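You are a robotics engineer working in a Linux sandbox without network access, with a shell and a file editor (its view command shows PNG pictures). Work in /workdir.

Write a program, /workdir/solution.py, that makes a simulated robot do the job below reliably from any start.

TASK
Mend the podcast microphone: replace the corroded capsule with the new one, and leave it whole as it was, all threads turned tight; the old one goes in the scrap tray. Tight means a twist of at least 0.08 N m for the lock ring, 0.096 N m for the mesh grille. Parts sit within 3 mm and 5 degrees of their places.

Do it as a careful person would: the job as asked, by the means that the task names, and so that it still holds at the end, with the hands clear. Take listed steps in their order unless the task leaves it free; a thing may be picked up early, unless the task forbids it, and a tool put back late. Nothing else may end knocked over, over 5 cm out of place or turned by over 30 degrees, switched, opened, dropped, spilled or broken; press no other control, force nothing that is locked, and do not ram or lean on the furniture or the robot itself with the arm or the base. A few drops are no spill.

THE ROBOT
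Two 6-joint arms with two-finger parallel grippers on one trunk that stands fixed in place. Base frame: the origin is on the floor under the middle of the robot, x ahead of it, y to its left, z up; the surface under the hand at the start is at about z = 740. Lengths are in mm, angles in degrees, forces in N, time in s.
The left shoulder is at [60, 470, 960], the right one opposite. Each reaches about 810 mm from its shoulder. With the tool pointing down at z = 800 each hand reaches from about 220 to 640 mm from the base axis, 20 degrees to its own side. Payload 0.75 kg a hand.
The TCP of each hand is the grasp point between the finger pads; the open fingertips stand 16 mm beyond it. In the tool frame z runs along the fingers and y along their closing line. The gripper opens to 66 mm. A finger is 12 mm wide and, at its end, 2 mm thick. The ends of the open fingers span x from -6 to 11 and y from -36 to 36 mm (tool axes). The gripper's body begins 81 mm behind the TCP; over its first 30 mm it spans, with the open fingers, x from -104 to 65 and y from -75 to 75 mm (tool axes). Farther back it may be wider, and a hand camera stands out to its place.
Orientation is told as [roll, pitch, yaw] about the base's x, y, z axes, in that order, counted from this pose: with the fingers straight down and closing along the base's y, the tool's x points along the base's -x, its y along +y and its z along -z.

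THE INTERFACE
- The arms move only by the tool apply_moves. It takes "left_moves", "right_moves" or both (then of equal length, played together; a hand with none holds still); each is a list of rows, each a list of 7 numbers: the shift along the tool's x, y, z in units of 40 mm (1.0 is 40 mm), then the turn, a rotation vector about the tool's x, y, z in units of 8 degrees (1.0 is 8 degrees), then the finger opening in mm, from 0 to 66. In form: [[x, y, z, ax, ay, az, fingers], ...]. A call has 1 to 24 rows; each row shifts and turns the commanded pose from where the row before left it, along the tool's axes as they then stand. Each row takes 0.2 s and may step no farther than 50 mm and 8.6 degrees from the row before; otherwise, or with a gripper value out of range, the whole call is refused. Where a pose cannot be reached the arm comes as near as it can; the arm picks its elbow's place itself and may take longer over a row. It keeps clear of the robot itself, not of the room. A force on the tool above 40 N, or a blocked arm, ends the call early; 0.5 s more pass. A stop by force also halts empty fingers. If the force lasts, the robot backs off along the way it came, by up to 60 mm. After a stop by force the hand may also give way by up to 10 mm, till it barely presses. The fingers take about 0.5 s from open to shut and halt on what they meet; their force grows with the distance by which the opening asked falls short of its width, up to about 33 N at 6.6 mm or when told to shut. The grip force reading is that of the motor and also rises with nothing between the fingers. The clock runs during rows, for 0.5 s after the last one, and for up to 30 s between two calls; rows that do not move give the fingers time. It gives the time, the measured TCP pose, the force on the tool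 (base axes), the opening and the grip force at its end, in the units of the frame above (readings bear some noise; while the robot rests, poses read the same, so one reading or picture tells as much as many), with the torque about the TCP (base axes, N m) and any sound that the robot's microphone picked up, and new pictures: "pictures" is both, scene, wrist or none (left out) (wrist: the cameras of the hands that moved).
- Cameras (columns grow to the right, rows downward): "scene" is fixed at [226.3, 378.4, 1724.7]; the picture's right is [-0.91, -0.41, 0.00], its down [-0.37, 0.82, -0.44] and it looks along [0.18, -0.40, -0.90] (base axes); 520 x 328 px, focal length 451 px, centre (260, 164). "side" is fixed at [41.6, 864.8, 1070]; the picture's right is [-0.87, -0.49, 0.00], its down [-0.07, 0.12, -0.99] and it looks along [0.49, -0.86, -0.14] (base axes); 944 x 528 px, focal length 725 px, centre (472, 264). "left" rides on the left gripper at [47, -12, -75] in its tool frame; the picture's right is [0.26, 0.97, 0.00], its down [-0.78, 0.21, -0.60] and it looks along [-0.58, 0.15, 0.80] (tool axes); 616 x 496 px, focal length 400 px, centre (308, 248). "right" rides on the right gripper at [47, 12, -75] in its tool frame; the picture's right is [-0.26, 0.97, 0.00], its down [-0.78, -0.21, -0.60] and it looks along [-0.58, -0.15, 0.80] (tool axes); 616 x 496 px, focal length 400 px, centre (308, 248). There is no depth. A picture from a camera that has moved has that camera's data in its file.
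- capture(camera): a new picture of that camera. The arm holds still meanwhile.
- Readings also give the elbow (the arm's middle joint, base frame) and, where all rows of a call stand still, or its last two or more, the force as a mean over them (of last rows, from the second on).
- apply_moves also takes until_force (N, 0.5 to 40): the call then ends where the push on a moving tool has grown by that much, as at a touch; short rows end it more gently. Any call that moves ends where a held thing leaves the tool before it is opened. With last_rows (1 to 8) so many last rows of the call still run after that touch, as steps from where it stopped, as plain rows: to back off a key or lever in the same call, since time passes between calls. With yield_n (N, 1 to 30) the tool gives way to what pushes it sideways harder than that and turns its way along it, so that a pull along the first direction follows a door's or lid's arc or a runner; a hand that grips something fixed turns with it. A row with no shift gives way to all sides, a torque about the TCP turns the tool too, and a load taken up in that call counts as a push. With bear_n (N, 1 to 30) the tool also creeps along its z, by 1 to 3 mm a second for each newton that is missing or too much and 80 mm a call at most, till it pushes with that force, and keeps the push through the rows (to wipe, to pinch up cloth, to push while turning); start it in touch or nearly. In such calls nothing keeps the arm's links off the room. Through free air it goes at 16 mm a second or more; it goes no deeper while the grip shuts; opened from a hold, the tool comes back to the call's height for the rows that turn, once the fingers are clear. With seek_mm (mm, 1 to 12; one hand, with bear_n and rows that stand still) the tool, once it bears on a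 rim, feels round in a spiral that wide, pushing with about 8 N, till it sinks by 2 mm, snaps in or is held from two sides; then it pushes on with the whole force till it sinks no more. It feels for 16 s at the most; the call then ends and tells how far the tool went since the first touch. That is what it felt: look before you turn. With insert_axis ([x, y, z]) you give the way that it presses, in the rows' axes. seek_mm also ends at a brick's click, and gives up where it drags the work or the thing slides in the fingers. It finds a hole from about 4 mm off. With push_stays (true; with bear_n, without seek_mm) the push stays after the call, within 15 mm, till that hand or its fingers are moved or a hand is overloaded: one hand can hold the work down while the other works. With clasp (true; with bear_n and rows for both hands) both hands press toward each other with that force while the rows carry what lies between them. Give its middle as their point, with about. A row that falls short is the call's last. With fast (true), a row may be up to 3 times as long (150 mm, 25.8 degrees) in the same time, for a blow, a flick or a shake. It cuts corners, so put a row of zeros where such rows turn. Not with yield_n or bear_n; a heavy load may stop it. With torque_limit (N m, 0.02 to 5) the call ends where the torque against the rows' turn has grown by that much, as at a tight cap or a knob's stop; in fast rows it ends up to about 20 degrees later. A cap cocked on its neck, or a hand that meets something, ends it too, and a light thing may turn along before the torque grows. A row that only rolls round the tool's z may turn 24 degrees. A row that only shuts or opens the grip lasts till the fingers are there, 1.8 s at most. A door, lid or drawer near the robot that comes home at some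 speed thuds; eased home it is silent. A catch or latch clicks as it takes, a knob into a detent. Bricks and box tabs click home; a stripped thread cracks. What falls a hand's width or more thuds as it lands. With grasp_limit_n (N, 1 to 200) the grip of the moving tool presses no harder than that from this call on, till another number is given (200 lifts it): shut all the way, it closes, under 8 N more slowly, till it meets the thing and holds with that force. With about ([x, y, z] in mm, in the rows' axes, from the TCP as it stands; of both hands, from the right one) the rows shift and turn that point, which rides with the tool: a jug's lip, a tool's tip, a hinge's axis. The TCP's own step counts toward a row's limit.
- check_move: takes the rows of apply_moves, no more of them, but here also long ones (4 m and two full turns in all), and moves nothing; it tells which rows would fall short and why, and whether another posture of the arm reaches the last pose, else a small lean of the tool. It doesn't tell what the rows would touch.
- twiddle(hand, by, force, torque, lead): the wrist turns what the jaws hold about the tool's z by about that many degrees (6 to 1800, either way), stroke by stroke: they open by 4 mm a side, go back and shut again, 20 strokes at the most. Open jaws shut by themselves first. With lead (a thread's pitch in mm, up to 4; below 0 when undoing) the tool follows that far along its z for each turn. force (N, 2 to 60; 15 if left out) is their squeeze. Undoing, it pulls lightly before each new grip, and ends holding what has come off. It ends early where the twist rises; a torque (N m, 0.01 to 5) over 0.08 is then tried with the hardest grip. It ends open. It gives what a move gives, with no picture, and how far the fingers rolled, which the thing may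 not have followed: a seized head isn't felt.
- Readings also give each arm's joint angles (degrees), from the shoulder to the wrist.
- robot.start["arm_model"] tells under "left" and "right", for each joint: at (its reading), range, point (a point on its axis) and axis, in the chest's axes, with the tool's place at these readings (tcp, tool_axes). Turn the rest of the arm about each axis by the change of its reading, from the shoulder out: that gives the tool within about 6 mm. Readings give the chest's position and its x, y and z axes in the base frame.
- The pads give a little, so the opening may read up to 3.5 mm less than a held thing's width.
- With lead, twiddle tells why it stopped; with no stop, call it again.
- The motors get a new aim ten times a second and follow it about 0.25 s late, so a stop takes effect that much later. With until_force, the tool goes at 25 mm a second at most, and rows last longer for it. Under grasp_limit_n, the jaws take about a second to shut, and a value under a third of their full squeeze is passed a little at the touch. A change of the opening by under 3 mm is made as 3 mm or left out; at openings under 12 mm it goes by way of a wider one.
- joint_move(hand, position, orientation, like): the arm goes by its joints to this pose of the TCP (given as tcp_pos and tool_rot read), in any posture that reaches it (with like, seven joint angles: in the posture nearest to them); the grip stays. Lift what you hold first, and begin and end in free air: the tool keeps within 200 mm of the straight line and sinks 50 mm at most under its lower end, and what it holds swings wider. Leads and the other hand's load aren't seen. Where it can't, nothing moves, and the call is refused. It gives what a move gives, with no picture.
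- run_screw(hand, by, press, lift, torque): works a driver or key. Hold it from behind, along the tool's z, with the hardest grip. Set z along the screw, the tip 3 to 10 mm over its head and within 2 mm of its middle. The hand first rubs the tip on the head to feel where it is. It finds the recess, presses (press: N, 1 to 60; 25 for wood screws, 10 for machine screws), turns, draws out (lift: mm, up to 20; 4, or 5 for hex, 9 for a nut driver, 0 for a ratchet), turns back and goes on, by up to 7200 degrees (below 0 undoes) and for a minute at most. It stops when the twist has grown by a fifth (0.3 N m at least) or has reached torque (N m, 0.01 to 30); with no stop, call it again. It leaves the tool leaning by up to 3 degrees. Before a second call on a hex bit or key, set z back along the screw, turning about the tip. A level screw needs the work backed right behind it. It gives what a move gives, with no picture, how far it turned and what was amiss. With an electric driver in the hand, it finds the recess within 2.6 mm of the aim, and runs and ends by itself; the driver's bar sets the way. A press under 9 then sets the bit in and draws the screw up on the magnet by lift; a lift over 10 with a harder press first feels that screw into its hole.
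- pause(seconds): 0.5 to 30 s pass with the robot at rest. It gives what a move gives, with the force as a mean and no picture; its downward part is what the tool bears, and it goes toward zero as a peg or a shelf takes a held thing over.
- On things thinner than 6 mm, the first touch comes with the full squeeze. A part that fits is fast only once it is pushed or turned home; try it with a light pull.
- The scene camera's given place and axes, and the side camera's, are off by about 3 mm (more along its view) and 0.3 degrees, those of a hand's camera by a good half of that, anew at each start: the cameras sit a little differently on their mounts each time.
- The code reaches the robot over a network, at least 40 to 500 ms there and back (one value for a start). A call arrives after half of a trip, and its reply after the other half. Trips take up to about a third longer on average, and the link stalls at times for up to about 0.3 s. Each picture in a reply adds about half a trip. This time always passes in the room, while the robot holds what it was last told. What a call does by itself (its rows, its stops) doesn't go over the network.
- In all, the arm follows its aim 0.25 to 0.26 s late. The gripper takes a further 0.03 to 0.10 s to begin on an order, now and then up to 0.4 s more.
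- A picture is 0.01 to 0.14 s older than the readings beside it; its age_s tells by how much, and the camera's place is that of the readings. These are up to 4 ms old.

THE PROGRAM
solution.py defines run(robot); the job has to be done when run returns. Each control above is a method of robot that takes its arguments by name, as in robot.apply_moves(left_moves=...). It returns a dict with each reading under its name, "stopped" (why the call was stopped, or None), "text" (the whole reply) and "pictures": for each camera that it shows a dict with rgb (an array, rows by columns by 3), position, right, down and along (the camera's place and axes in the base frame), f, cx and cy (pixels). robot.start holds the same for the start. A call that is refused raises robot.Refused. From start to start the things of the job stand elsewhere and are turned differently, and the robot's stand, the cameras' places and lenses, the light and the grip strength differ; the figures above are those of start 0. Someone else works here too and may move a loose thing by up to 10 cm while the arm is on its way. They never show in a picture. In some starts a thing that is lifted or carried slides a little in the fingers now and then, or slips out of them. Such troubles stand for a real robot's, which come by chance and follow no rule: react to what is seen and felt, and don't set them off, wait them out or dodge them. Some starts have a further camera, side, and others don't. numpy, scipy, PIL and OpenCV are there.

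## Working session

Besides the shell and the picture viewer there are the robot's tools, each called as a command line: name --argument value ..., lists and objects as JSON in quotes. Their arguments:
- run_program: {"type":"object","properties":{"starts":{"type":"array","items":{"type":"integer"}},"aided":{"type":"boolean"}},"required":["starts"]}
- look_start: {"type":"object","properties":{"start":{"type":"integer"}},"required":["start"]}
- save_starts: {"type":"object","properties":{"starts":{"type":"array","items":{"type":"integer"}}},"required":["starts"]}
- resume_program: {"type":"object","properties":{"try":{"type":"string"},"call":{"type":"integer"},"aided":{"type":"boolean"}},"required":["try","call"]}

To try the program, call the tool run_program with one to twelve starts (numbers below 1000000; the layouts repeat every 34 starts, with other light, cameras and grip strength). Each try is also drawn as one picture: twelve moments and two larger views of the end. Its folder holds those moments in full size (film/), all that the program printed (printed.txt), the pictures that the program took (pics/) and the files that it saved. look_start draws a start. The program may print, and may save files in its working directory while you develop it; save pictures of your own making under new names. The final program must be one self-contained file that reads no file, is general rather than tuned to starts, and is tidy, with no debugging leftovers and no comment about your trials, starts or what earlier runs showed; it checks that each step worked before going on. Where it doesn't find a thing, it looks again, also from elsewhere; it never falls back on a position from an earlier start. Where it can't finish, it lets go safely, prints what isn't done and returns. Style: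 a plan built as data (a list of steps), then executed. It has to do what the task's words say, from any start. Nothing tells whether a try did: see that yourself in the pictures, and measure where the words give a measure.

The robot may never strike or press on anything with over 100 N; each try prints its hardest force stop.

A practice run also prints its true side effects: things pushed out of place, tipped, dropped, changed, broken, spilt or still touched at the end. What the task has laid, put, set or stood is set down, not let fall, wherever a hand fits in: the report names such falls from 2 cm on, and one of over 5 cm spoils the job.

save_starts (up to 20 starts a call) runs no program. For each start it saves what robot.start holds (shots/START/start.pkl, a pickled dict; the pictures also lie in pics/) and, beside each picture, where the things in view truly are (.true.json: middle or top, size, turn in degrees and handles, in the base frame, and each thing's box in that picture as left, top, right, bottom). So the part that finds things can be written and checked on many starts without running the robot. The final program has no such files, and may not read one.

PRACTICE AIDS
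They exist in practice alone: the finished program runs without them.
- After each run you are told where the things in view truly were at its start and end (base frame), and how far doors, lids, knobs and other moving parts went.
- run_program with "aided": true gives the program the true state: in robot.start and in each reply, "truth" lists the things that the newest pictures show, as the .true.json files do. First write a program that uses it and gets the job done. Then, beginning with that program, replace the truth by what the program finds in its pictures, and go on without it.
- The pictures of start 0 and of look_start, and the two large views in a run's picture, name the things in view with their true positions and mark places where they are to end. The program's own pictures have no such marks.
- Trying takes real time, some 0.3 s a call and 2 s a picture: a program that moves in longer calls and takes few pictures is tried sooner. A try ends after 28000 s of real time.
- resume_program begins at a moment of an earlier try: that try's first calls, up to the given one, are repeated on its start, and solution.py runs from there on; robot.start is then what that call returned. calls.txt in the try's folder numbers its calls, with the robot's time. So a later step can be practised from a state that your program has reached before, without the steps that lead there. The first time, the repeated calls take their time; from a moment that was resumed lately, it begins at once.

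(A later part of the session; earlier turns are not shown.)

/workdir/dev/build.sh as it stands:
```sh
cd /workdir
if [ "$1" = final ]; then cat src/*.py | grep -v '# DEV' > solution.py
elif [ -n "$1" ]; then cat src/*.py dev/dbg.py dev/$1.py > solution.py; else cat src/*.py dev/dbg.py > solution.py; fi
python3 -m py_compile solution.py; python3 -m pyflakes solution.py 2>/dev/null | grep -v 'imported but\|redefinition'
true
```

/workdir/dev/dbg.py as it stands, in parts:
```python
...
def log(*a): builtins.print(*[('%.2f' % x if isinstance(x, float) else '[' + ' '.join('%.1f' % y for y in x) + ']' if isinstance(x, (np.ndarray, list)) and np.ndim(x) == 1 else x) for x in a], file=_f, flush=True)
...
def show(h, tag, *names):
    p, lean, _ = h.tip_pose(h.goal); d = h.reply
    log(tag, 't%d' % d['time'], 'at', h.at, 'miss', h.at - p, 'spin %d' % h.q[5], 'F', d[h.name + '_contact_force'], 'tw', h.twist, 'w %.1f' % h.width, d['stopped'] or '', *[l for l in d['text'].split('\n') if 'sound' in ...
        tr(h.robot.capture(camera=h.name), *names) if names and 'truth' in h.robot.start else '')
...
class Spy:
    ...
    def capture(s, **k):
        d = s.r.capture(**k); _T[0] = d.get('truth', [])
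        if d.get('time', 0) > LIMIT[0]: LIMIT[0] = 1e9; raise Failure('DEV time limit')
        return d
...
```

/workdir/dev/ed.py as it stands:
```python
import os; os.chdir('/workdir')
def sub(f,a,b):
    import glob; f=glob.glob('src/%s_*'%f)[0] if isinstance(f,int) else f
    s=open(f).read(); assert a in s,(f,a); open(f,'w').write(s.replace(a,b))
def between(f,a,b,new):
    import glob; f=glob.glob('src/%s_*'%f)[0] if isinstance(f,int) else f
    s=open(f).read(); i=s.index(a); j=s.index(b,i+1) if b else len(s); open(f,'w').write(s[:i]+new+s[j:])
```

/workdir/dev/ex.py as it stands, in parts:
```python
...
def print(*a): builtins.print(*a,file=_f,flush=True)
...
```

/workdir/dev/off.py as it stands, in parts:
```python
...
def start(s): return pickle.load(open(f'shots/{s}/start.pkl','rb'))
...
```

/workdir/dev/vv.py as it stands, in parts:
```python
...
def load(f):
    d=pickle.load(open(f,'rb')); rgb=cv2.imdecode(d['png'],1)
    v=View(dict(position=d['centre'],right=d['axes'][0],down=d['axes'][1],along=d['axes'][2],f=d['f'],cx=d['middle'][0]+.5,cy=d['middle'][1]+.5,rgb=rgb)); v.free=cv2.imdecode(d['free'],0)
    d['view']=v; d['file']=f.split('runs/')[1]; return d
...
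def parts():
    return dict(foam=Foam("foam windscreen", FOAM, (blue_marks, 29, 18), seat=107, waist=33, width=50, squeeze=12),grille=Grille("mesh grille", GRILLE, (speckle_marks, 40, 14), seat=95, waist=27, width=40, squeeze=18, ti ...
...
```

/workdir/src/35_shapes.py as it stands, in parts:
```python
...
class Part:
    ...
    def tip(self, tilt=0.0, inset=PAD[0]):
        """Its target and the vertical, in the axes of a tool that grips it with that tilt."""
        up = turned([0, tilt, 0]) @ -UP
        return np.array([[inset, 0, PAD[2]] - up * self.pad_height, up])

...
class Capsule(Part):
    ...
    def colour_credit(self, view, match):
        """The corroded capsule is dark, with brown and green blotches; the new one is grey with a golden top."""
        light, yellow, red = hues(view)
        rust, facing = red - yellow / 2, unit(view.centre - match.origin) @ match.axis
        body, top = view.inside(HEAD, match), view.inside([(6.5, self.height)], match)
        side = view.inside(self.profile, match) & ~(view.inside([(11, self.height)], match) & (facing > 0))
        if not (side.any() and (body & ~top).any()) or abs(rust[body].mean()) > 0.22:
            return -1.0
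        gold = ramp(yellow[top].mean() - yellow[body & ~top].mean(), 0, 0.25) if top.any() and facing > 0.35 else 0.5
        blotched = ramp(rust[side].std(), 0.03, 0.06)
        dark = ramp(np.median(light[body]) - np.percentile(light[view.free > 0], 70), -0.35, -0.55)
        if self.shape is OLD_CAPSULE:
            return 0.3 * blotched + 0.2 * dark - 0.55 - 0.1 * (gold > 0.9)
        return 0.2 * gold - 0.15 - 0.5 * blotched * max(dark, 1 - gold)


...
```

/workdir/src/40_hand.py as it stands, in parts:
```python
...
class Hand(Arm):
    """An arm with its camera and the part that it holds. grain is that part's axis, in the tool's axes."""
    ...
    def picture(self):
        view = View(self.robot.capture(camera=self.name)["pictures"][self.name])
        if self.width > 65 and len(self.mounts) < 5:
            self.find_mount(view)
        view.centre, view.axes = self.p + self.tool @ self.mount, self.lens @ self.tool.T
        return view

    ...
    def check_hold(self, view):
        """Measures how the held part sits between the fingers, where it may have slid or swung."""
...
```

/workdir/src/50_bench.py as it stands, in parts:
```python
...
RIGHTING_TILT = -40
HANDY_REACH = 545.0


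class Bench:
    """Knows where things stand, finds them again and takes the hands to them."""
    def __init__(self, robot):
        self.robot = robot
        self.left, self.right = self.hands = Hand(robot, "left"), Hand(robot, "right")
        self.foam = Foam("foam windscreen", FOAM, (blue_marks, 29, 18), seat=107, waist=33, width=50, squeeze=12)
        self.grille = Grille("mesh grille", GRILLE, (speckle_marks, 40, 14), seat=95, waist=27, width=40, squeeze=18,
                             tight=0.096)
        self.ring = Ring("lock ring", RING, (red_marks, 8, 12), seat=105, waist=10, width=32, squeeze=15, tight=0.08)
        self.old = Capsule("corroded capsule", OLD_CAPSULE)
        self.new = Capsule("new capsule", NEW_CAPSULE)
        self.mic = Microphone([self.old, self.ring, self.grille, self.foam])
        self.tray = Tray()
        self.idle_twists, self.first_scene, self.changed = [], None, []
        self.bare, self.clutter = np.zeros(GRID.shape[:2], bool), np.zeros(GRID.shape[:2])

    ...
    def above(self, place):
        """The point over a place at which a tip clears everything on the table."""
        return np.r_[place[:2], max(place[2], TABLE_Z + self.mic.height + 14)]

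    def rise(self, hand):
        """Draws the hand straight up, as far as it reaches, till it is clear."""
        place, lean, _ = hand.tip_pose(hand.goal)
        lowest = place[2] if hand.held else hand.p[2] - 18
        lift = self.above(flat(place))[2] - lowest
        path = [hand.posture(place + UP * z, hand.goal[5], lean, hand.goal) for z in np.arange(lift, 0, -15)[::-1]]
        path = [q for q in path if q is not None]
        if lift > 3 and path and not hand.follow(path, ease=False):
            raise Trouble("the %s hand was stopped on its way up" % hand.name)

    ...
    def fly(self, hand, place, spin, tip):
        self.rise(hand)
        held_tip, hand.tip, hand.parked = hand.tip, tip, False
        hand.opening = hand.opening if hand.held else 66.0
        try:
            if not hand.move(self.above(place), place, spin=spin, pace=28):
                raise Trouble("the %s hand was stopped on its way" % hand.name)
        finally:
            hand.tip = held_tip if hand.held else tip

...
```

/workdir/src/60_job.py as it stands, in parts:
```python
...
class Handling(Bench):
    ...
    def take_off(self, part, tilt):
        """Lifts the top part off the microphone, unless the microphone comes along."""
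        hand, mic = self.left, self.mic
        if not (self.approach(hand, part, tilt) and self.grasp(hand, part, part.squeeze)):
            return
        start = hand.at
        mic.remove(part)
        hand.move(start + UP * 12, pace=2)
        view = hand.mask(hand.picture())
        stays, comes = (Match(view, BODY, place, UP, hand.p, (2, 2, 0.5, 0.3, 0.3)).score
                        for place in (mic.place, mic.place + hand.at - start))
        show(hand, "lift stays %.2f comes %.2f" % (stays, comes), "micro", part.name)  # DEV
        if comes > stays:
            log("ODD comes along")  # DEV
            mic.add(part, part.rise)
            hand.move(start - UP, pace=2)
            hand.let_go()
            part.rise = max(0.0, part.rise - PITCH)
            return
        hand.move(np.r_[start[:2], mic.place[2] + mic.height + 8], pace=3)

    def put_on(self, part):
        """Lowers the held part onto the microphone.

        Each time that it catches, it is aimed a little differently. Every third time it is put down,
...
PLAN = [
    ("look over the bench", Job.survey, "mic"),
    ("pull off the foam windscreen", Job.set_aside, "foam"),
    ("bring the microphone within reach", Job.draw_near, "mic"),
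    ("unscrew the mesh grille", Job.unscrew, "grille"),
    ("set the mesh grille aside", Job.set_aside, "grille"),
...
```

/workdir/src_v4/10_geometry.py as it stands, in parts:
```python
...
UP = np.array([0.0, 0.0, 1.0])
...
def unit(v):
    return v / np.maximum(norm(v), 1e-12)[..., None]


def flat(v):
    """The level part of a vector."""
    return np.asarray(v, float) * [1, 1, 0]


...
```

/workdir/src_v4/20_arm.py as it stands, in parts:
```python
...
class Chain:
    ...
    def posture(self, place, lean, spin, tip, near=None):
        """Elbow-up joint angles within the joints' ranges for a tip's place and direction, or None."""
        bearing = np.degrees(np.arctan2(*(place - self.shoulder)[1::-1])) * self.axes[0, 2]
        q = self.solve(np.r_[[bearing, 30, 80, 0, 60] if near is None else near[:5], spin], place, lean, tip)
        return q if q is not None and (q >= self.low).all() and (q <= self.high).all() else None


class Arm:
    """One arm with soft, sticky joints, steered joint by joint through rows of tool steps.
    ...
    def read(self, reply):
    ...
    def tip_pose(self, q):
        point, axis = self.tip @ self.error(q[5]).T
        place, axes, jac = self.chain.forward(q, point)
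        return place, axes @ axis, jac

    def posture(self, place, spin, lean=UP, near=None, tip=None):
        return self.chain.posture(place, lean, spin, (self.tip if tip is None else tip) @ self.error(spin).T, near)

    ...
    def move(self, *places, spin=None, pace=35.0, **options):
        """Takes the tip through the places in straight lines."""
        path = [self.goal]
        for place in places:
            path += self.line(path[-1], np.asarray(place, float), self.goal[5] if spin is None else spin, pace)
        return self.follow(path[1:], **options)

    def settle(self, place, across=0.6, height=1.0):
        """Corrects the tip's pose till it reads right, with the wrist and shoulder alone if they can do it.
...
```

View /workdir/runs/058_start1048/film.png

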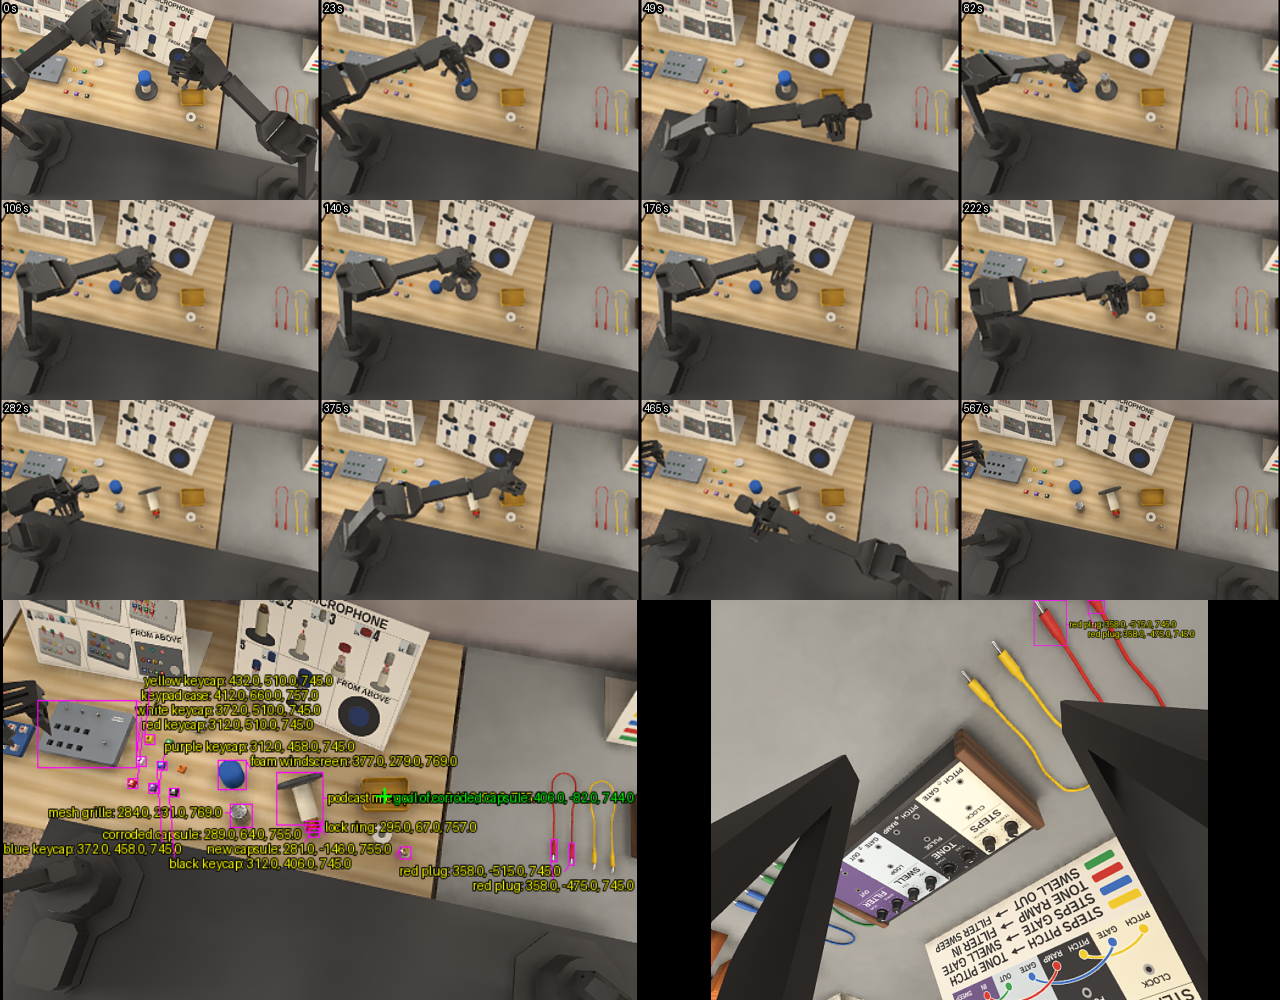

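View /workdir/runs/058_start1049/film.png

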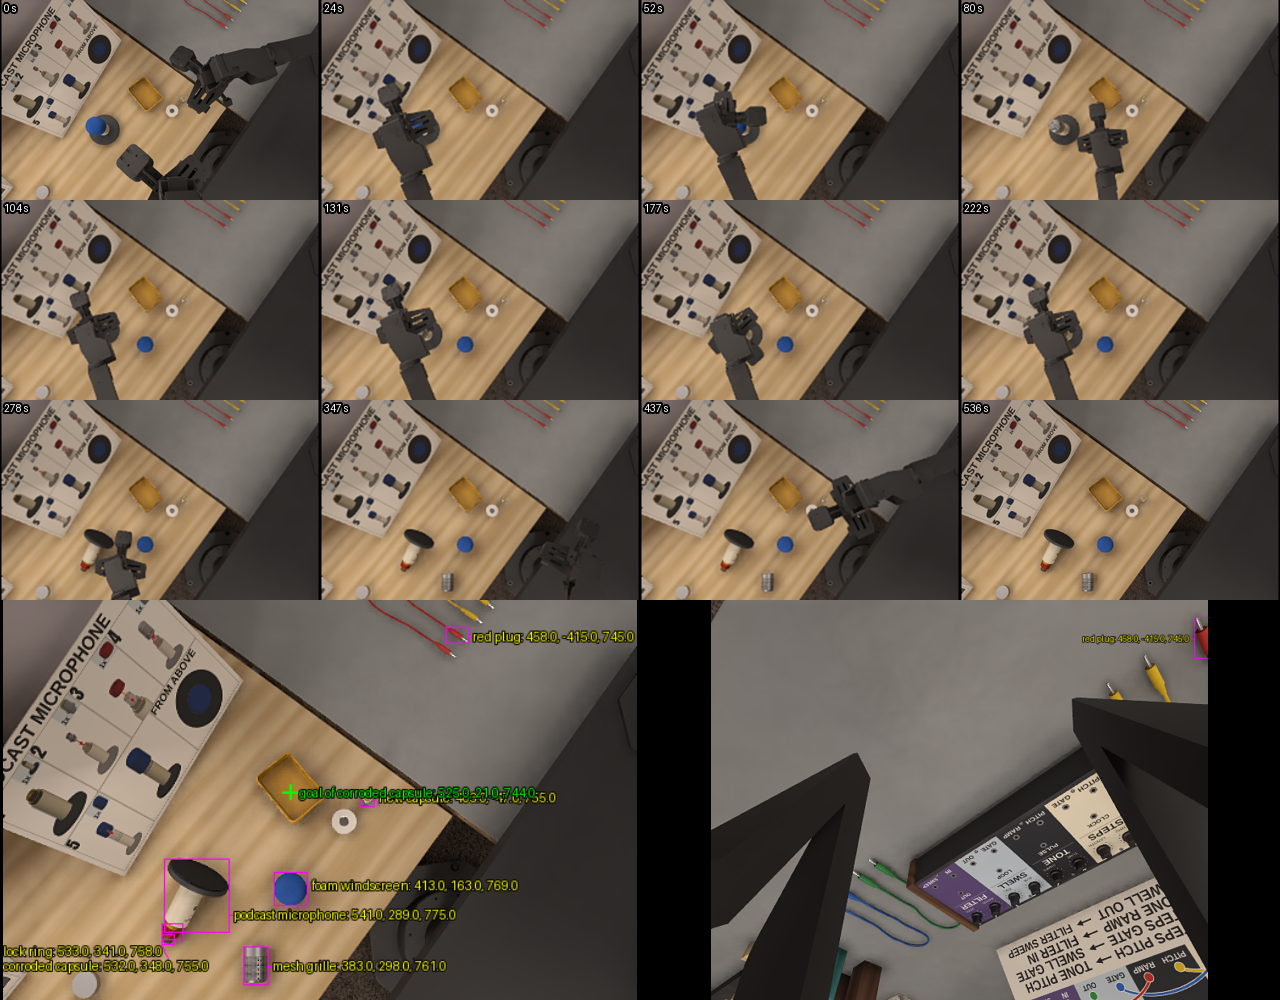

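```bash
cd /workdir; for s in 1048 1049; do ls runs/058_start$s/pics/*.png | sed 's/.*\///; s/.png//; s/_left//' | tr '\n' ' '; echo; awk 'NR>60 && NR<175{printf "%s:%s%s ", $1,$2,substr($4,1,1)}' runs/058_start$s/calls.txt; echo; done; cat dev/sheet.py; cat runs/058_start1048/pics/$(ls runs/058_start1048/pics | grep json | sed -n 20p) | tr -d ' \n'
```

```text
000 000_right 000_scene 000_side 001 002_right 006 011_right 012_scene 014 017 019 022 024 027 029 032 034 037 040 046 050 066 070 074 086 097 111 126 128 135 139 149 166 169 172 175 177 179 181 184 186 188 191 193 195 197 200 202 204 206 209 211 213 215 217 220 222 224 226 229 231 233 235 238 240 242 248_right 250_right 252_right 254_right 256_right 258_right 261_right 263_right 265_right 267_right 269_right 271_right 272_right 275_right 277_right 279_right 284 286 288 290 292 294 297 299 301 303 305 307 310 312 314 316 
61:107.5a 62:108.5a 63:114.0a 64:115.4a 65:116.3a 66:117.8a 67:121.6a 68:121.8c 69:123.9a 70:125.5a 71:126.4a 72:132.0a 73:133.3a 74:134.3a 75:135.8a 76:139.6a 77:139.8c 78:142.2a 79:143.9a 80:145.7a 81:147.4a 82:149.0a 83:149.9a 84:155.5a 85:156.8a 86:157.8a 87:159.3a 88:163.1a 89:163.3c 90:165.7a 91:167.4a 92:169.0a 93:169.9a 94:175.5a 95:176.9a 96:177.8a 97:179.4a 98:181.0a 99:186.6a 100:188.1a 101:188.3c 102:191.8a 103:192.1c 104:194.3a 105:196.1a 106:197.8a 107:199.8a 108:202.7a 109:203.0c 110:207.2a 111:211.1a 112:211.3c 113:212.6a 114:214.0a 115:215.3a 116:216.7a 117:218.1a 118:219.4a 119:222.4a 120:226.2a 121:226.4c 122:231.3a 123:232.6a 124:234.0a 125:235.4a 126:236.9a 127:238.3a 128:239.7a 129:241.1a 130:242.4a 131:243.8a 132:245.2a 133:246.5a 134:247.7a 135:249.3a 136:249.5c 137:252.9a 138:255.9a 139:256.1c 140:258.0a 141:261.0a 142:261.3c 143:264.2a 144:264.5c 145:268.0a 146:268.2c 147:272.1a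 148:272.3c 149:276.9a 150:277.1c 151:281.9a 152:282.2c 153:287.2a 154:287.4c 155:292.0a 156:292.2c 157:297.2a 158:297.4c 159:301.7a 160:301.9c 161:307.0a 162:307.2c 163:310.4a 164:310.6c 165:315.3a 166:315.6c 167:321.4a 168:321.6c 169:324.4a 170:324.7c 171:328.7a 172:328.9c 173:333.0a 174:333.2c 
000 000_right 000_scene 000_side 001 002_right 006 011_right 012_scene 014 017 019 022 024 027 029 032 035 037 041 048 064 068 071 087 091 094 106 115 126 139 142 147 152 154 167 183 187 190 192 194 197 199 201 203 206 208 210 212 215 217 219 221 223 226 228 230 232 234 237 239 241 243 245 251_right 253_right 255_right 257_right 260_right 262_right 263_right 265_right 267_right 269_right 272_right 274_right 276_right 279 281 284 286 288 290 292 294 297 299 301 303 
61:114.2a 62:117.2a 63:118.7a 64:120.2a 65:121.7a 66:123.1a 67:124.2a 68:125.8a 69:126.1c 70:128.8a 71:131.0a 72:131.3c 73:134.2a 74:137.5a 75:137.8c 76:140.2a 77:141.9a 78:143.0a 79:148.8a 80:150.2a 81:151.2a 82:152.8a 83:156.8a 84:157.1c 85:159.3a 86:160.3a 87:165.9a 88:167.4a 89:168.4a 90:170.1a 91:174.2a 92:174.5c 93:176.9a 94:178.5a 95:179.6a 96:185.2a 97:186.7a 98:187.7a 99:189.3a 100:193.1a 101:193.5c 102:196.0a 103:198.0a 104:199.1a 105:204.7a 106:206.2a 107:207.2a 108:208.8a 109:210.4a 110:216.1a 111:217.8a 112:218.1c 113:221.6a 114:222.0c 115:224.3a 116:226.2a 117:228.4a 118:231.2a 119:231.5c 120:235.8a 121:237.0a 122:240.9a 123:241.2c 124:243.6a 125:243.9c 126:245.4a 127:246.8a 128:248.3a 129:249.8a 130:251.4a 131:252.9a 132:254.3a 133:255.7a 134:258.8a 135:262.6a 136:262.9c 137:267.5a 138:269.0a 139:270.4a 140:271.9a 141:273.3a 142:274.7a 143:276.1a 144:277.6a 145:279.0a 146:280.4a 147:281.9a 148:283.3a 149:284.4a 150:286.0a 151:286.4c 152:289.6a 153:292.8a 154:293.1c 155:295.0a 156:298.1a 157:298.4c 158:301.6a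 159:301.9c 160:305.8a 161:306.1c 162:310.4a 163:310.7c 164:314.3a 165:314.6c 166:319.0a 167:319.2c 168:322.6a 169:322.8c 170:327.9a 171:328.2c 172:333.5a 173:333.8c 174:338.7a 
import sys
from PIL import Image, ImageDraw
def sheet(files,out,cols=3,w=616,h=496):
    rows=(len(files)+cols-1)//cols
    W=Image.new('RGB',(cols*w,rows*h))
    for i,f in enumerate(files):
        im=Image.open(f).convert('RGB') if isinstance(f,str) else Image.fromarray(f)
        k=min(w/im.width,h/im.height); im=im.resize((int(im.width*k),int(im.height*k)),Image.LANCZOS)
        if isinstance(f,str): ImageDraw.Draw(im).text((3,im.height-12),f[-32:],fill=(255,255,0))
        W.paste(im,(i%cols*w,i//cols*h))
    W.save(out)
if __name__=='__main__':
    c,w,h=map(int,sys.argv[1:4]); sheet(sys.argv[4:],'/workdir/t.png',c,w,h)
{"position":[358.0,163.1,969.5],"right":[0.4089,0.905,-0.1175],"down":[0.7632,-0.2686,0.5877],"along":[0.5003,-0.33,-0.8006],"f":399.9,"cx":308.0,"cy":248.0,"age_s":0.03}
```

```bash
cd /workdir && a=runs/058_start1048/pics; b=runs/058_start1049/pics; python3 dev/sheet.py 5 370 298 $a/126_left.png $a/128_left.png $a/135_left.png $a/139_left.png $a/149_left.png $b/139_left.png $b/142_left.png $b/147_left.png $b/152_left.png $b/154_left.png; for f in $a/126 $a/128 $a/135 $a/139 $a/149 $b/139 $b/142 $b/147 $b/152 $b/154; do tr -d ' \n' < ${f}_left.json | cut -c1-40; done
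```

```text
{"position":[360.3,164.0,1001.7],"right"
{"position":[357.0,162.4,952.5],"right":
{"position":[360.1,161.1,964.7],"right":
{"position":[244.1,93.0,893.2],"right":[
{"position":[245.7,233.9,892.1],"right":
{"position":[496.4,230.6,999.5],"right":
{"position":[498.0,230.2,950.8],"right":
{"position":[497.2,231.0,962.1],"right":
{"position":[481.7,364.4,894.3],"right":
{"position":[483.5,360.8,901.1],"right":
```

View /workdir/t.png

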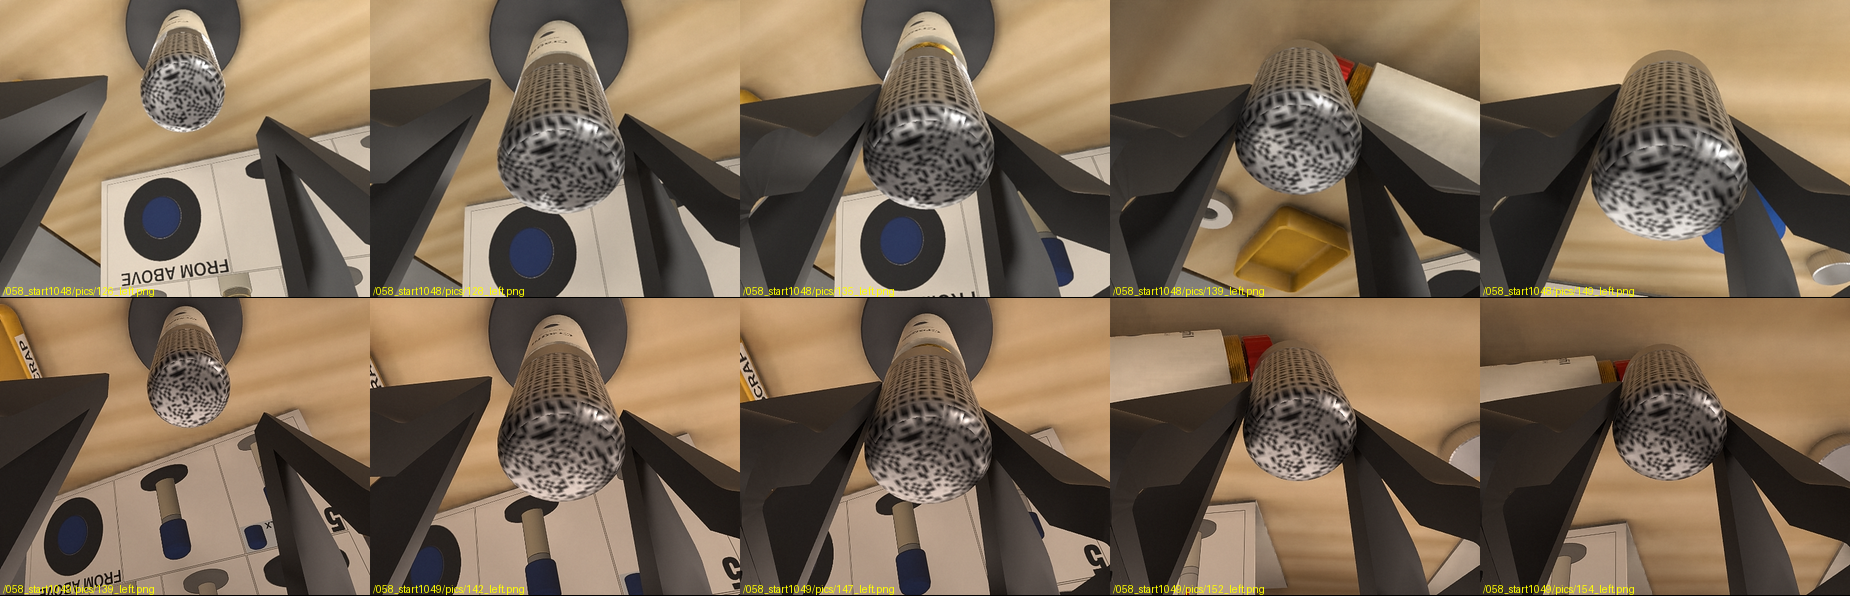

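```bash
cd /workdir && grep -h 'ODD slid' runs/0[345]*/log.txt | sed 's/ODD slid \([0-9.]*\) deg \([0-9.]*\) mm.* T \([a-z]* [a-z]*\).*/\3:\1d,\2mm/' | cut -c1-40 | sort | tr '\n' ' ' | sed 's/mesh grille/G/g; s/foam windscreen/F/g; s/new capsule/N/g; s/corroded capsule/O/g; s/lock ring/R/g' | cut -c1-2500; cat > solution.py <<'E'
def run(robot):
    d = robot.capture(camera="left")
    print(robot.start["left_tcp_pos"], robot.start["left_gripper_width"])
    for x in d["truth"]:
        if "centre" in x and any(n in x["name"] for n in ("grille", "corr", "micro")): print(x["name"], x["centre"], x.get("tilt"))
E
```

```text
O:0.8d,10.2mm O:1.7d,9.8mm O:2.5d,9.4mm F:0.2d,19.4mm F:0.2d,19.9mm F:0.2d,5.4mm F:0.2d,8.2mm F:0.2d,9.2mm F:0.3d,6.6mm F:0.4d,21.5mm F:0.5d,15.4mm F:0.5d,5.6mm F:0.6d,19.5mm F:0.6d,22.8mm F:0.6d,4.5mm F:0.6d,6.2mm F:0.7d,5.3mm F:0.7d,5.4mm F:0.8d,11.7mm F:0.8d,16.6mm F:0.8d,19.1mm F:0.8d,19.1mm F:0.9d,18.9mm F:0.9d,5.0mm F:0.9d,5.6mm F:1.0d,13.5mm F:1.0d,6.7mm F:1.1d,15.9mm F:1.1d,19.9mm F:1.1d,9.5mm F:1.2d,5.0mm F:1.3d,4.2mm F:1.3d,4.2mm F:1.3d,5.1mm F:1.4d,6.4mm F:1.8d,4.3mm F:1.9d,20.9mm F:10.0d,23.4mm F:10.3d,5.8mm F:10.4d,7.4mm F:12.1d,9.8mm F:12.3d,7.3mm F:12.4d,15.9mm F:13.0d,6.2mm F:13.3d,11.5mm F:16.6d,25.0mm F:17.7d,12.7mm F:18.1d,10.1mm F:2.0d,5.4mm F:2.3d,10.5mm F:2.3d,4.9mm F:2.3d,5.7mm F:2.4d,11.3mm F:2.6d,11.5mm F:2.7d,10.9mm F:2.8d,11.3mm F:2.8d,8.3mm F:2.9d,5.4mm F:20.8d,11.9mm F:24.1d,13.7mm F:24.7d,15.2mm F:25.3d,22.3mm F:28.0d,18.2mm F:3.5d,7.5mm F:3.8d,8.8mm F:4.5d,2.3mm F:4.6d,5.0mm F:4.7d,17.7mm F:4.7d,2.7mm F:4.8d,8.4mm F:5.0d,3.0mm F:5.3d,14.5mm F:5.5d,2.5mm F:5.5d,3.1mm F:5.6d,6.6mm F:5.7d,13.6mm F:5.7d,3.6mm F:6.1d,2.8mm F:6.3d,3.4mm F:6.6d,2.9mm F:7.5d,4.2mm F:8.0d,23.3mm F:9.4d,4.3mm F:9.6d,3.0mm R:0.2d,6.5mm R:12.5d,2.5mm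 G:0.1d,10.1mm G:0.1d,14.0mm G:0.2d,4.3mm G:0.4d,4.4mm G:0.4d,4.6mm G:1.1d,24.0mm G:1.4d,8.3mm G:2.9d,5.0mm G:3.1d,5.7mm N:0.4d,6.5mm N:0.6d,4.1mm N:0.7d,5.7mm N:1.4d,4.4mm N:28.6d,14.4mm N:4.2d,2.6mm N:4.2d,6.1mm N:4.3d,2.7mm 
```

resume_program --try "058_start1048" --call 110 --aided true

```text
start 1048: the program ran to its end; ended at 208 s after 1 calls; force stops 0; side effects: mic grille is still touched; picture: runs/059_start1048/film.png
truly, at the start (base frame, mm): podcast microphone middle [401.0, 138.0, 796.0], turned -97.0 degrees; new capsule middle [281.0, -146.0, 755.0], turned -102.0 degrees; foam windscreen middle [401.0, 138.0, 876.0], turned -97.0 degrees; mesh grille middle [401.0, 138.0, 864.0], turned -97.0 degrees; scrap tray top [406.0, -82.0, 744.0], turned 103.0 degrees; capsule holder middle [312.0, -90.0, 746.0], turned 90.0 degrees; scrap tray middle [406.0, -82.0, 753.0], turned 103.0 degrees; orange keycap middle [372.0, 406.0, 745.0], turned -99.0 degrees; jog wheel middle [492.0, 400.0, 748.0], turned 90.0 degrees; black keycap middle [312.0, 406.0, 745.0], turned -84.0 degrees; green keycap middle [432.0, 458.0, 745.0], turned -90.0 degrees; blue keycap middle [372.0, 458.0, 745.0], turned -84.0 degrees; leaflet middle [661.0, 123.0, 873.0], turned -103.0 degrees; purple keycap middle [312.0, 458.0, 745.0], turned -92.0 degrees; yellow keycap middle [432.0, 510.0, 745.0], turned -92.0 degrees; white keycap middle [372.0, 510.0, 745.0], turned -99.0 degrees
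truly, at the end (base frame, mm): podcast microphone middle [401.0, 138.0, 796.0], turned -97.0 degrees; new capsule middle [281.0, -146.0, 755.0], turned -102.0 degrees; foam windscreen middle [377.0, 279.0, 769.0], turned -80.0 degrees; lock ring middle [401.0, 138.0, 852.0], turned -97.0 degrees; mesh grille middle [403.0, 139.0, 892.0], turned 81.0 degrees; scrap tray top [406.0, -82.0, 744.0], turned 103.0 degrees; leaflet middle [661.0, 123.0, 873.0], turned -103.0 degrees; scrap tray middle [406.0, -82.0, 753.0], turned 103.0 degrees; red plug middle [358.0, -515.0, 745.0], turned 90.0 degrees; red plug middle [358.0, -475.0, 745.0], turned 90.0 degrees; capsule holder middle [312.0, -90.0, 746.0], turned 90.0 degrees; orange keycap middle [372.0, 406.0, 745.0], turned -99.0 degrees; jog wheel middle [492.0, 400.0, 748.0], turned 90.0 degrees; black keycap middle [312.0, 406.0, 745.0], turned -84.0 degrees; red patch lead middle [474.0, -495.0, 742.0]; green keycap middle [432.0, 458.0, 745.0], turned -90.0 degrees
[400.9, 134.7, 922.6] 39.7
podcast microphone [401.0, 138.0, 796.0] 0
mesh grille [403.0, 139.0, 892.0] 1
```

resume_program --try "058_start1049" --call 121 --aided true

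```text
start 1049: the program ran to its end; ended at 238 s after 1 calls; force stops 0; side effects: mic grille is still touched; picture: runs/060_start1049/film.png
truly, at the start (base frame, mm): podcast microphone middle [562.0, 211.0, 796.0], turned -92.0 degrees; new capsule middle [403.0, -47.0, 755.0], turned 121.0 degrees; foam windscreen middle [562.0, 211.0, 876.0], turned -92.0 degrees; mesh grille middle [562.0, 211.0, 864.0], turned -92.0 degrees; scrap tray top [525.0, 21.0, 744.0], turned 167.0 degrees; capsule holder middle [412.0, 10.0, 746.0], turned 90.0 degrees; scrap tray middle [525.0, 21.0, 753.0], turned 167.0 degrees; red plug middle [458.0, -375.0, 745.0], turned 90.0 degrees
truly, at the end (base frame, mm): podcast microphone middle [539.0, 220.0, 796.0], turned -92.0 degrees; new capsule middle [403.0, -47.0, 755.0], turned 121.0 degrees; foam windscreen middle [413.0, 163.0, 769.0], turned 4.0 degrees; lock ring middle [539.0, 220.0, 852.0], turned -92.0 degrees; mesh grille middle [543.0, 218.0, 901.0], turned 96.0 degrees; scrap tray top [525.0, 21.0, 744.0], turned 167.0 degrees; scrap tray middle [525.0, 21.0, 753.0], turned 167.0 degrees; leaflet middle [789.0, 133.0, 873.0], turned -81.0 degrees; capsule holder middle [412.0, 10.0, 746.0], turned 90.0 degrees; jog wheel middle [592.0, 500.0, 748.0], turned 90.0 degrees; orange keycap middle [472.0, 506.0, 745.0], turned -99.0 degrees; red plug middle [458.0, -415.0, 745.0], turned 90.0 degrees; black keycap middle [412.0, 506.0, 745.0], turned -84.0 degrees; red plug middle [458.0, -375.0, 745.0], turned 90.0 degrees; green keycap middle [532.0, 558.0, 745.0], turned -90.0 degrees; blue keycap middle [472.0, 558.0, 745.0], turned -84.0 degrees
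[543.4, 216.7, 925.7] 39.8
podcast microphone [539.0, 220.0, 796.0] 0
mesh grille [543.0, 218.0, 901.0] 0
```

```bash
cd /workdir && cp dev/final_056.py solution.py
```

```text
(no output)
```

```bash
cd /workdir && cat > dev/h1.py <<'E'
exec(open('/workdir/dev/vv.py').read())
st=pickle.load(open('/workdir/shots/0/start.pkl','rb'))
class R: start=st
a=Arm(R,'left'); P=parts(); sh=a.chain.shoulder
for name,mh in (('foam',153),('grille',134.6),('ring',134.6)):
    p=P[name]; print(name)
    for reach in (430,480,520,557,580,600,620):
        place=flat(sh)+reach*unit(np.array([420.,-380,0]))+UP*(740+mh); out=[]
        for tilt in (0,5,10,15,20,25,30):
            ok=[z for z in range(0,120,4) if a.posture(place+UP*z,0,tip=p.tip(tilt)) is not None]
            q=a.posture(place+UP*14,0,tip=p.tip(tilt))
            out.append('t%d:%s(%s)'%(tilt,max(ok,default='-'),'-' if q is None else '%d,%d'%(q[2],q[4])))
        print(' ',reach,*out)
E
python3 dev/h1.py; grep -h -A6 '^lift stays' runs/05[34]*/log.txt | grep 'hold' | sed 's/ d \[[^]]*\]//; s/.*hold //' | awk '{print $2,$5,$NF}' | sort | tr '\n' ';' | tr -d ']'
```

```text
foam
  430 t0:116(88,74) t5:116(93,67) t10:116(98,60) t15:116(103,53) t20:116(107,47) t25:116(112,39) t30:116(116,32)
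  480 t0:116(73,79) t5:116(79,72) t10:116(85,65) t15:116(90,57) t20:116(95,50) t25:116(100,42) t30:116(105,35)
  520 t0:116(58,86) t5:116(65,77) t10:116(72,69) t15:116(78,61) t20:116(84,54) t25:116(90,46) t30:116(95,38)
  557 t0:48(36,95) t5:88(48,85) t10:116(58,75) t15:116(66,67) t20:116(73,58) t25:116(79,50) t30:116(85,42)
  580 t0:-(-) t5:36(32,92) t10:80(46,80) t15:116(56,71) t20:116(64,62) t25:116(71,53) t30:116(78,44)
  600 t0:-(-) t5:-(-) t10:32(31,87) t15:80(45,75) t20:116(55,65) t25:116(64,56) t30:116(71,47)
  620 t0:-(-) t5:-(-) t10:-(-) t15:32(30,83) t20:80(45,70) t25:116(55,60) t30:116(63,50)
grille
  430 t0:116(91,70) t5:116(96,63) t10:116(101,56) t15:116(105,49) t20:116(110,42) t25:116(114,35) t30:116(119,27)
  480 t0:116(76,75) t5:116(82,68) t10:116(87,61) t15:116(93,53) t20:116(98,46) t25:116(103,38) t30:116(107,30)
  520 t0:116(61,81) t5:116(68,73) t10:116(75,65) t15:116(81,57) t20:116(87,50) t25:116(92,42) t30:116(97,34)
  557 t0:72(42,90) t5:112(53,80) t10:116(61,71) t15:116(69,63) t20:116(75,54) t25:116(82,46) t30:116(87,38)
  580 t0:4(-) t5:60(39,87) t10:104(50,76) t15:116(59,66) t20:116(67,58) t25:116(74,49) t30:116(80,40)
  600 t0:-(-) t5:-(-) t10:56(38,82) t15:104(50,71) t20:116(59,61) t25:116(67,52) t30:116(73,43)
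  620 t0:-(-) t5:-(-) t10:-(-) t15:56(37,77) t20:104(49,66) t25:116(58,56) t30:116(66,46)
ring
  430 t0:116(93,67) t5:116(98,60) t10:116(102,53) t15:116(107,46) t20:116(112,39) t25:116(116,32) t30:116(120,24)
  480 t0:116(78,72) t5:116(84,65) t10:116(89,58) t15:116(94,50) t20:116(99,43) t25:116(104,35) t30:116(109,27)
  520 t0:116(63,79) t5:116(70,71) t10:116(77,63) t15:116(83,55) t20:116(89,47) t25:116(94,39) t30:116(99,31)
  557 t0:88(45,87) t5:116(55,77) t10:116(63,68) t15:116(71,60) t20:116(77,51) t25:116(83,43) t30:116(89,35)
  580 t0:20(25,96) t5:76(42,83) t10:116(53,73) t15:116(61,64) t20:116(69,55) t25:116(76,46) t30:116(82,38)
  600 t0:-(-) t5:12(22,93) t10:76(41,79) t15:116(52,68) t20:116(61,58) t25:116(68,49) t30:116(75,41)
  620 t0:-(-) t5:-(-) t10:8(-) t15:72(40,74) t20:116(51,63) t25:116(60,53) t30:116(68,44)
capsule 26.6 0.91;capsule 28.1 0.86;capsule 28.2 0.80;capsule 28.9 0.85;capsule 29.4 0.83;capsule 29.8 0.80;capsule 30.0 0.84;capsule 30.5 0.78;capsule 30.7 0.83;capsule 31.0 0.81;capsule 31.1 0.87;capsule 31.8 0.81;capsule 32.8 0.70;grille 34.4 0.63;grille 34.7 0.62;grille 34.8 0.66;grille 34.8 0.68;grille 35.0 0.61;grille 35.1 0.67;grille 35.5 0.70;grille 35.6 0.63;grille 35.9 0.63;grille 36.0 0.67;grille 36.2 0.63;grille 36.2 0.68;grille 36.6 0.71;ring 17.0 0.88;ring 17.1 0.88;ring 17.1 0.95;ring 17.3 0.89;ring 18.0 0.89;ring 18.1 0.90;ring 18.2 0.89;ring 18.4 0.86;ring 18.6 0.88;ring 18.7 0.89;ring 18.8 0.88;ring 19.0 0.95;ring 19.1 0.84;windscreen 39.4 0.90;windscreen 39.9 0.85;windscreen 40.1 0.80;windscreen 40.4 0.85;windscreen 40.4 0.86;windscreen 40.6 0.84;windscreen 41.2 0.88;windscreen 41.3 0.84;windscreen 41.4 0.85;windscreen 41.4 0.89;windscreen 41.5 0.84;windscreen 42.4 0.85;windscreen 47.8 0.85;
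```

```bash
cd /workdir && cat > /tmp/e.py <<'E'
exec(open('/workdir/dev/ed.py').read())
sub(50,'''HANDY_REACH = 545.0
''','''HANDY_REACH = 545.0
# How far a part can slide down in the fingers before it leaves them.
SLIDE = 32.0
''')
sub(50,'''        """Draws the hand straight up, as far as it reaches, till it is clear."""
        place, lean, _ = hand.tip_pose(hand.goal)
        lowest = place[2] if hand.held else hand.p[2] - 18
        lift = self.above(flat(place))[2] - lowest
        path = [hand.posture(place + UP * z, hand.goal[5], lean, hand.goal) for z in np.arange(lift, 0, -15)[::-1]]
''','''        """Draws the hand straight up, as far as it reaches, till it is clear even if its part slides."""
        place, lean, _ = hand.tip_pose(hand.goal)
        lowest = place[2] - SLIDE if hand.held else hand.p[2] - 18
        lift = self.above(flat(place))[2] - lowest
        path = [hand.posture(place + UP * z, hand.goal[5], lean, hand.goal) for z in np.arange(lift, 0, -10)[::-1]]
''')
sub(50,'''        try:
            if not hand.move(self.above(place), place, spin=spin, pace=28):
''','''        higher = self.above(place) + np.outer(np.arange(SLIDE, 0, -8), UP) if hand.held else []
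        over = next((point for point in higher if hand.posture(point, spin) is not None), self.above(place))
        try:
            if not hand.move(over, place, spin=spin, pace=28):
''')
sub(60,'''        hand.move(np.r_[start[:2], mic.place[2] + mic.height + 8], pace=3)
''','''        hand.move(np.r_[start[:2], mic.place[2] + mic.height + 8], pace=3)
        self.rise(hand)
        hand.check_hold(hand.picture())
        show(hand, "lifted", "micro", part.name)  # DEV
''')
E
python3 /tmp/e.py && cat > dev/p14.py <<'E'

_close = Hand.close_on
def close_on(self, part, target, squeeze):
    if squeeze < 100 and part.height > 50 and part.height < 100 and target[2] > 800:
        by = 22 if not part.soft else 18
        self.move(self.at + UP * by, pace=8); self.settle(target + UP * by)
        target = target + UP * by
        log('ODD forced high grip')
    return _close(self, part, target, squeeze)
Hand.close_on = close_on
del PLAN[5:-1]
E
sh dev/build.sh p14
```

```text
(no output)
```

run_program --starts '[1048,1049,1023,1037]' --aided true

```text
start 1048: the program ran to its end; ended at 279 s after 160 calls; force stops 0; side effects: none; picture: runs/061_start1048/film.png
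truly, at the start (base frame, mm): podcast microphone middle [401.0, 138.0, 796.0], turned -97.0 degrees; new capsule middle [281.0, -146.0, 755.0], turned -102.0 degrees; foam windscreen middle [401.0, 138.0, 876.0], turned -97.0 degrees; mesh grille middle [401.0, 138.0, 864.0], turned -97.0 degrees; scrap tray top [406.0, -82.0, 744.0], turned 103.0 degrees; capsule holder middle [312.0, -90.0, 746.0], turned 90.0 degrees; scrap tray middle [406.0, -82.0, 753.0], turned 103.0 degrees; orange keycap middle [372.0, 406.0, 745.0], turned -99.0 degrees; jog wheel middle [492.0, 400.0, 748.0], turned 90.0 degrees; black keycap middle [312.0, 406.0, 745.0], turned -84.0 degrees; green keycap middle [432.0, 458.0, 745.0], turned -90.0 degrees; blue keycap middle [372.0, 458.0, 745.0], turned -84.0 degrees; leaflet middle [661.0, 123.0, 873.0], turned -103.0 degrees; purple keycap middle [312.0, 458.0, 745.0], turned -92.0 degrees; yellow keycap middle [432.0, 510.0, 745.0], turned -92.0 degrees; white keycap middle [372.0, 510.0, 745.0], turned -99.0 degrees
truly, at the end (base frame, mm): podcast microphone middle [401.0, 138.0, 796.0], turned -97.0 degrees; new capsule middle [281.0, -146.0, 755.0], turned -102.0 degrees; foam windscreen middle [345.0, 270.0, 769.0], turned -83.0 degrees; lock ring middle [401.0, 138.0, 852.0], turned -97.0 degrees; mesh grille middle [460.0, 265.0, 769.0], turned 101.0 degrees; corroded capsule middle [401.0, 138.0, 859.0], turned -97.0 degrees; scrap tray top [406.0, -82.0, 744.0], turned 103.0 degrees; red keycap middle [312.0, 510.0, 745.0], turned -94.0 degrees; red plug middle [358.0, -515.0, 745.0], turned 90.0 degrees; white keycap middle [372.0, 510.0, 745.0], turned -99.0 degrees; keypad case middle [412.0, 660.0, 757.0],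 turned -90.0 degrees; red plug middle [358.0, -475.0, 745.0], turned 90.0 degrees; purple keycap middle [312.0, 458.0, 745.0], turned -92.0 degrees; blue keycap middle [372.0, 458.0, 745.0], turned -84.0 degrees; yellow keycap middle [432.0, 510.0, 745.0], turned -92.0 degrees; black keycap middle [312.0, 406.0, 745.0], turned -84.0 degrees
The microphone is mended.

start 1049: the program ran to its end; ended at 309 s after 172 calls; force stops 0; side effects: none; picture: runs/061_start1049/film.png
truly, at the start (base frame, mm): podcast microphone middle [562.0, 211.0, 796.0], turned -92.0 degrees; new capsule middle [403.0, -47.0, 755.0], turned 121.0 degrees; foam windscreen middle [562.0, 211.0, 876.0], turned -92.0 degrees; mesh grille middle [562.0, 211.0, 864.0], turned -92.0 degrees; scrap tray top [525.0, 21.0, 744.0], turned 167.0 degrees; capsule holder middle [412.0, 10.0, 746.0], turned 90.0 degrees; scrap tray middle [525.0, 21.0, 753.0], turned 167.0 degrees; red plug middle [458.0, -375.0, 745.0], turned 90.0 degrees
truly, at the end (base frame, mm): podcast microphone middle [543.0, 220.0, 796.0], turned -92.0 degrees; new capsule middle [403.0, -47.0, 755.0], turned 121.0 degrees; foam windscreen middle [413.0, 162.0, 769.0], turned 5.0 degrees; lock ring middle [543.0, 220.0, 852.0], turned -92.0 degrees; mesh grille middle [534.0, 363.0, 769.0], turned 118.0 degrees; corroded capsule middle [542.0, 220.0, 859.0], turned -91.0 degrees; scrap tray top [525.0, 21.0, 744.0], turned 167.0 degrees; red keycap middle [412.0, 610.0, 745.0], turned -94.0 degrees; purple keycap middle [412.0, 558.0, 745.0], turned -92.0 degrees; black keycap middle [412.0, 506.0, 745.0], turned -84.0 degrees; white keycap middle [472.0, 610.0, 745.0], turned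 -99.0 degrees; blue keycap middle [472.0, 558.0, 745.0], turned -84.0 degrees; orange keycap middle [472.0, 506.0, 745.0], turned -99.0 degrees; yellow keycap middle [532.0, 610.0, 745.0], turned -92.0 degrees; green keycap middle [532.0, 558.0, 745.0], turned -90.0 degrees; red plug middle [458.0, -415.0, 745.0], turned 90.0 degrees
The microphone is mended.

start 1023: the program ran to its end; ended at 343 s after 208 calls; force stops 0; side effects: none; picture: runs/061_start1023/film.png
truly, at the start (base frame, mm): podcast microphone middle [528.0, 119.0, 796.0], turned -100.0 degrees; new capsule middle [292.0, -166.0, 755.0], turned -122.0 degrees; foam windscreen middle [528.0, 119.0, 876.0], turned -100.0 degrees; mesh grille middle [528.0, 119.0, 864.0], turned -100.0 degrees; scrap tray top [343.0, 6.0, 744.0], turned 100.0 degrees; capsule holder middle [362.0, -90.0, 746.0], turned 90.0 degrees; scrap tray middle [343.0, 6.0, 753.0], turned 100.0 degrees; black keycap middle [362.0, 406.0, 745.0], turned -84.0 degrees; orange keycap middle [422.0, 406.0, 745.0], turned -99.0 degrees; purple keycap middle [362.0, 458.0, 745.0], turned -92.0 degrees; blue keycap middle [422.0, 458.0, 745.0], turned -84.0 degrees; leaflet middle [714.0, 88.0, 873.0], turned -89.0 degrees; jog wheel middle [542.0, 400.0, 748.0], turned 90.0 degrees; green keycap middle [482.0, 458.0, 745.0], turned -90.0 degrees
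truly, at the end (base frame, mm): podcast microphone middle [499.0, 146.0, 796.0], turned -100.0 degrees; new capsule middle [292.0, -166.0, 755.0], turned -122.0 degrees; foam windscreen middle [368.0, 207.0, 769.0], turned -71.0 degrees; lock ring middle [499.0, 146.0, 852.0], turned -100.0 degrees; mesh grille middle [511.0, 292.0, 769.0], turned 105.0 degrees; corroded capsule middle [499.0, 146.0, 859.0], turned -100.0 degrees; scrap tray top [343.0, 6.0, 744.0], turned 100.0 degrees; red keycap middle [362.0, 510.0, 745.0], turned -94.0 degrees; purple keycap middle [362.0, 458.0, 745.0], turned -92.0 degrees; red plug middle [408.0, -515.0, 745.0], turned 90.0 degrees; white keycap middle [422.0, 510.0, 745.0], turned -99.0 degrees; red plug middle [408.0, -475.0, 745.0], turned 90.0 degrees; keypad case middle [462.0, 660.0, 757.0], turned -90.0 degrees; blue keycap middle [422.0, 458.0, 745.0], turned -84.0 degrees; black keycap middle [362.0, 406.0, 745.0], turned -84.0 degrees; yellow keycap middle [482.0, 510.0, 745.0], turned -92.0 degrees
Trying again, because the foam windscreen has slipped from the fingers.
The microphone is mended.

start 1037: the program ran to its end; ended at 288 s after 176 calls; force stops 0; side effects: none; picture: runs/061_start1037/film.png
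truly, at the start (base frame, mm): podcast microphone middle [504.0, 89.0, 796.0], turned -107.0 degrees; new capsule middle [346.0, 68.0, 755.0], turned 27.0 degrees; foam windscreen middle [504.0, 89.0, 876.0], turned -107.0 degrees; mesh grille middle [504.0, 89.0, 864.0], turned -107.0 degrees; scrap tray top [486.0, -65.0, 744.0], turned 0.0 degrees; capsule holder middle [362.0, -90.0, 746.0], turned 90.0 degrees; scrap tray middle [486.0, -65.0, 753.0], turned 0.0 degrees; black keycap middle [362.0, 406.0, 745.0], turned -84.0 degrees; orange keycap middle [422.0, 406.0, 745.0], turned -99.0 degrees; purple keycap middle [362.0, 458.0, 745.0], turned -92.0 degrees; blue keycap middle [422.0, 458.0, 745.0], turned -84.0 degrees; jog wheel middle [542.0, 400.0, 748.0], turned 90.0 degrees; green keycap middle [482.0, 458.0, 745.0], turned -90.0 degrees; red keycap middle [362.0, 510.0, 745.0], turned -94.0 degrees; white keycap middle [422.0, 510.0, 745.0], turned -99.0 degrees
truly, at the end (base frame, mm): podcast microphone middle [475.0, 113.0, 796.0], turned -107.0 degrees; new capsule middle [346.0, 68.0, 755.0], turned 27.0 degrees; foam windscreen middle [344.0, 173.0, 769.0], turned -111.0 degrees; lock ring middle [475.0, 113.0, 852.0], turned -107.0 degrees; mesh grille middle [528.0, 247.0, 769.0], turned 94.0 degrees; corroded capsule middle [475.0, 114.0, 859.0], turned -107.0 degrees; scrap tray top [486.0, -65.0, 744.0], turned 0.0 degrees; red keycap middle [362.0, 510.0, 745.0], turned -94.0 degrees; red plug middle [408.0, -515.0, 745.0], turned 90.0 degrees; purple keycap middle [362.0, 458.0, 745.0], turned -92.0 degrees; white keycap middle [422.0, 510.0, 745.0], turned -99.0 degrees; red plug middle [408.0, -475.0, 745.0], turned 90.0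 degrees; keypad case middle [462.0, 660.0, 757.0], turned -90.0 degrees; blue keycap middle [422.0, 458.0, 745.0], turned -84.0 degrees; black keycap middle [362.0, 406.0, 745.0], turned -84.0 degrees; yellow keycap middle [482.0, 510.0, 745.0], turned -92.0 degrees
The microphone is mended.
```

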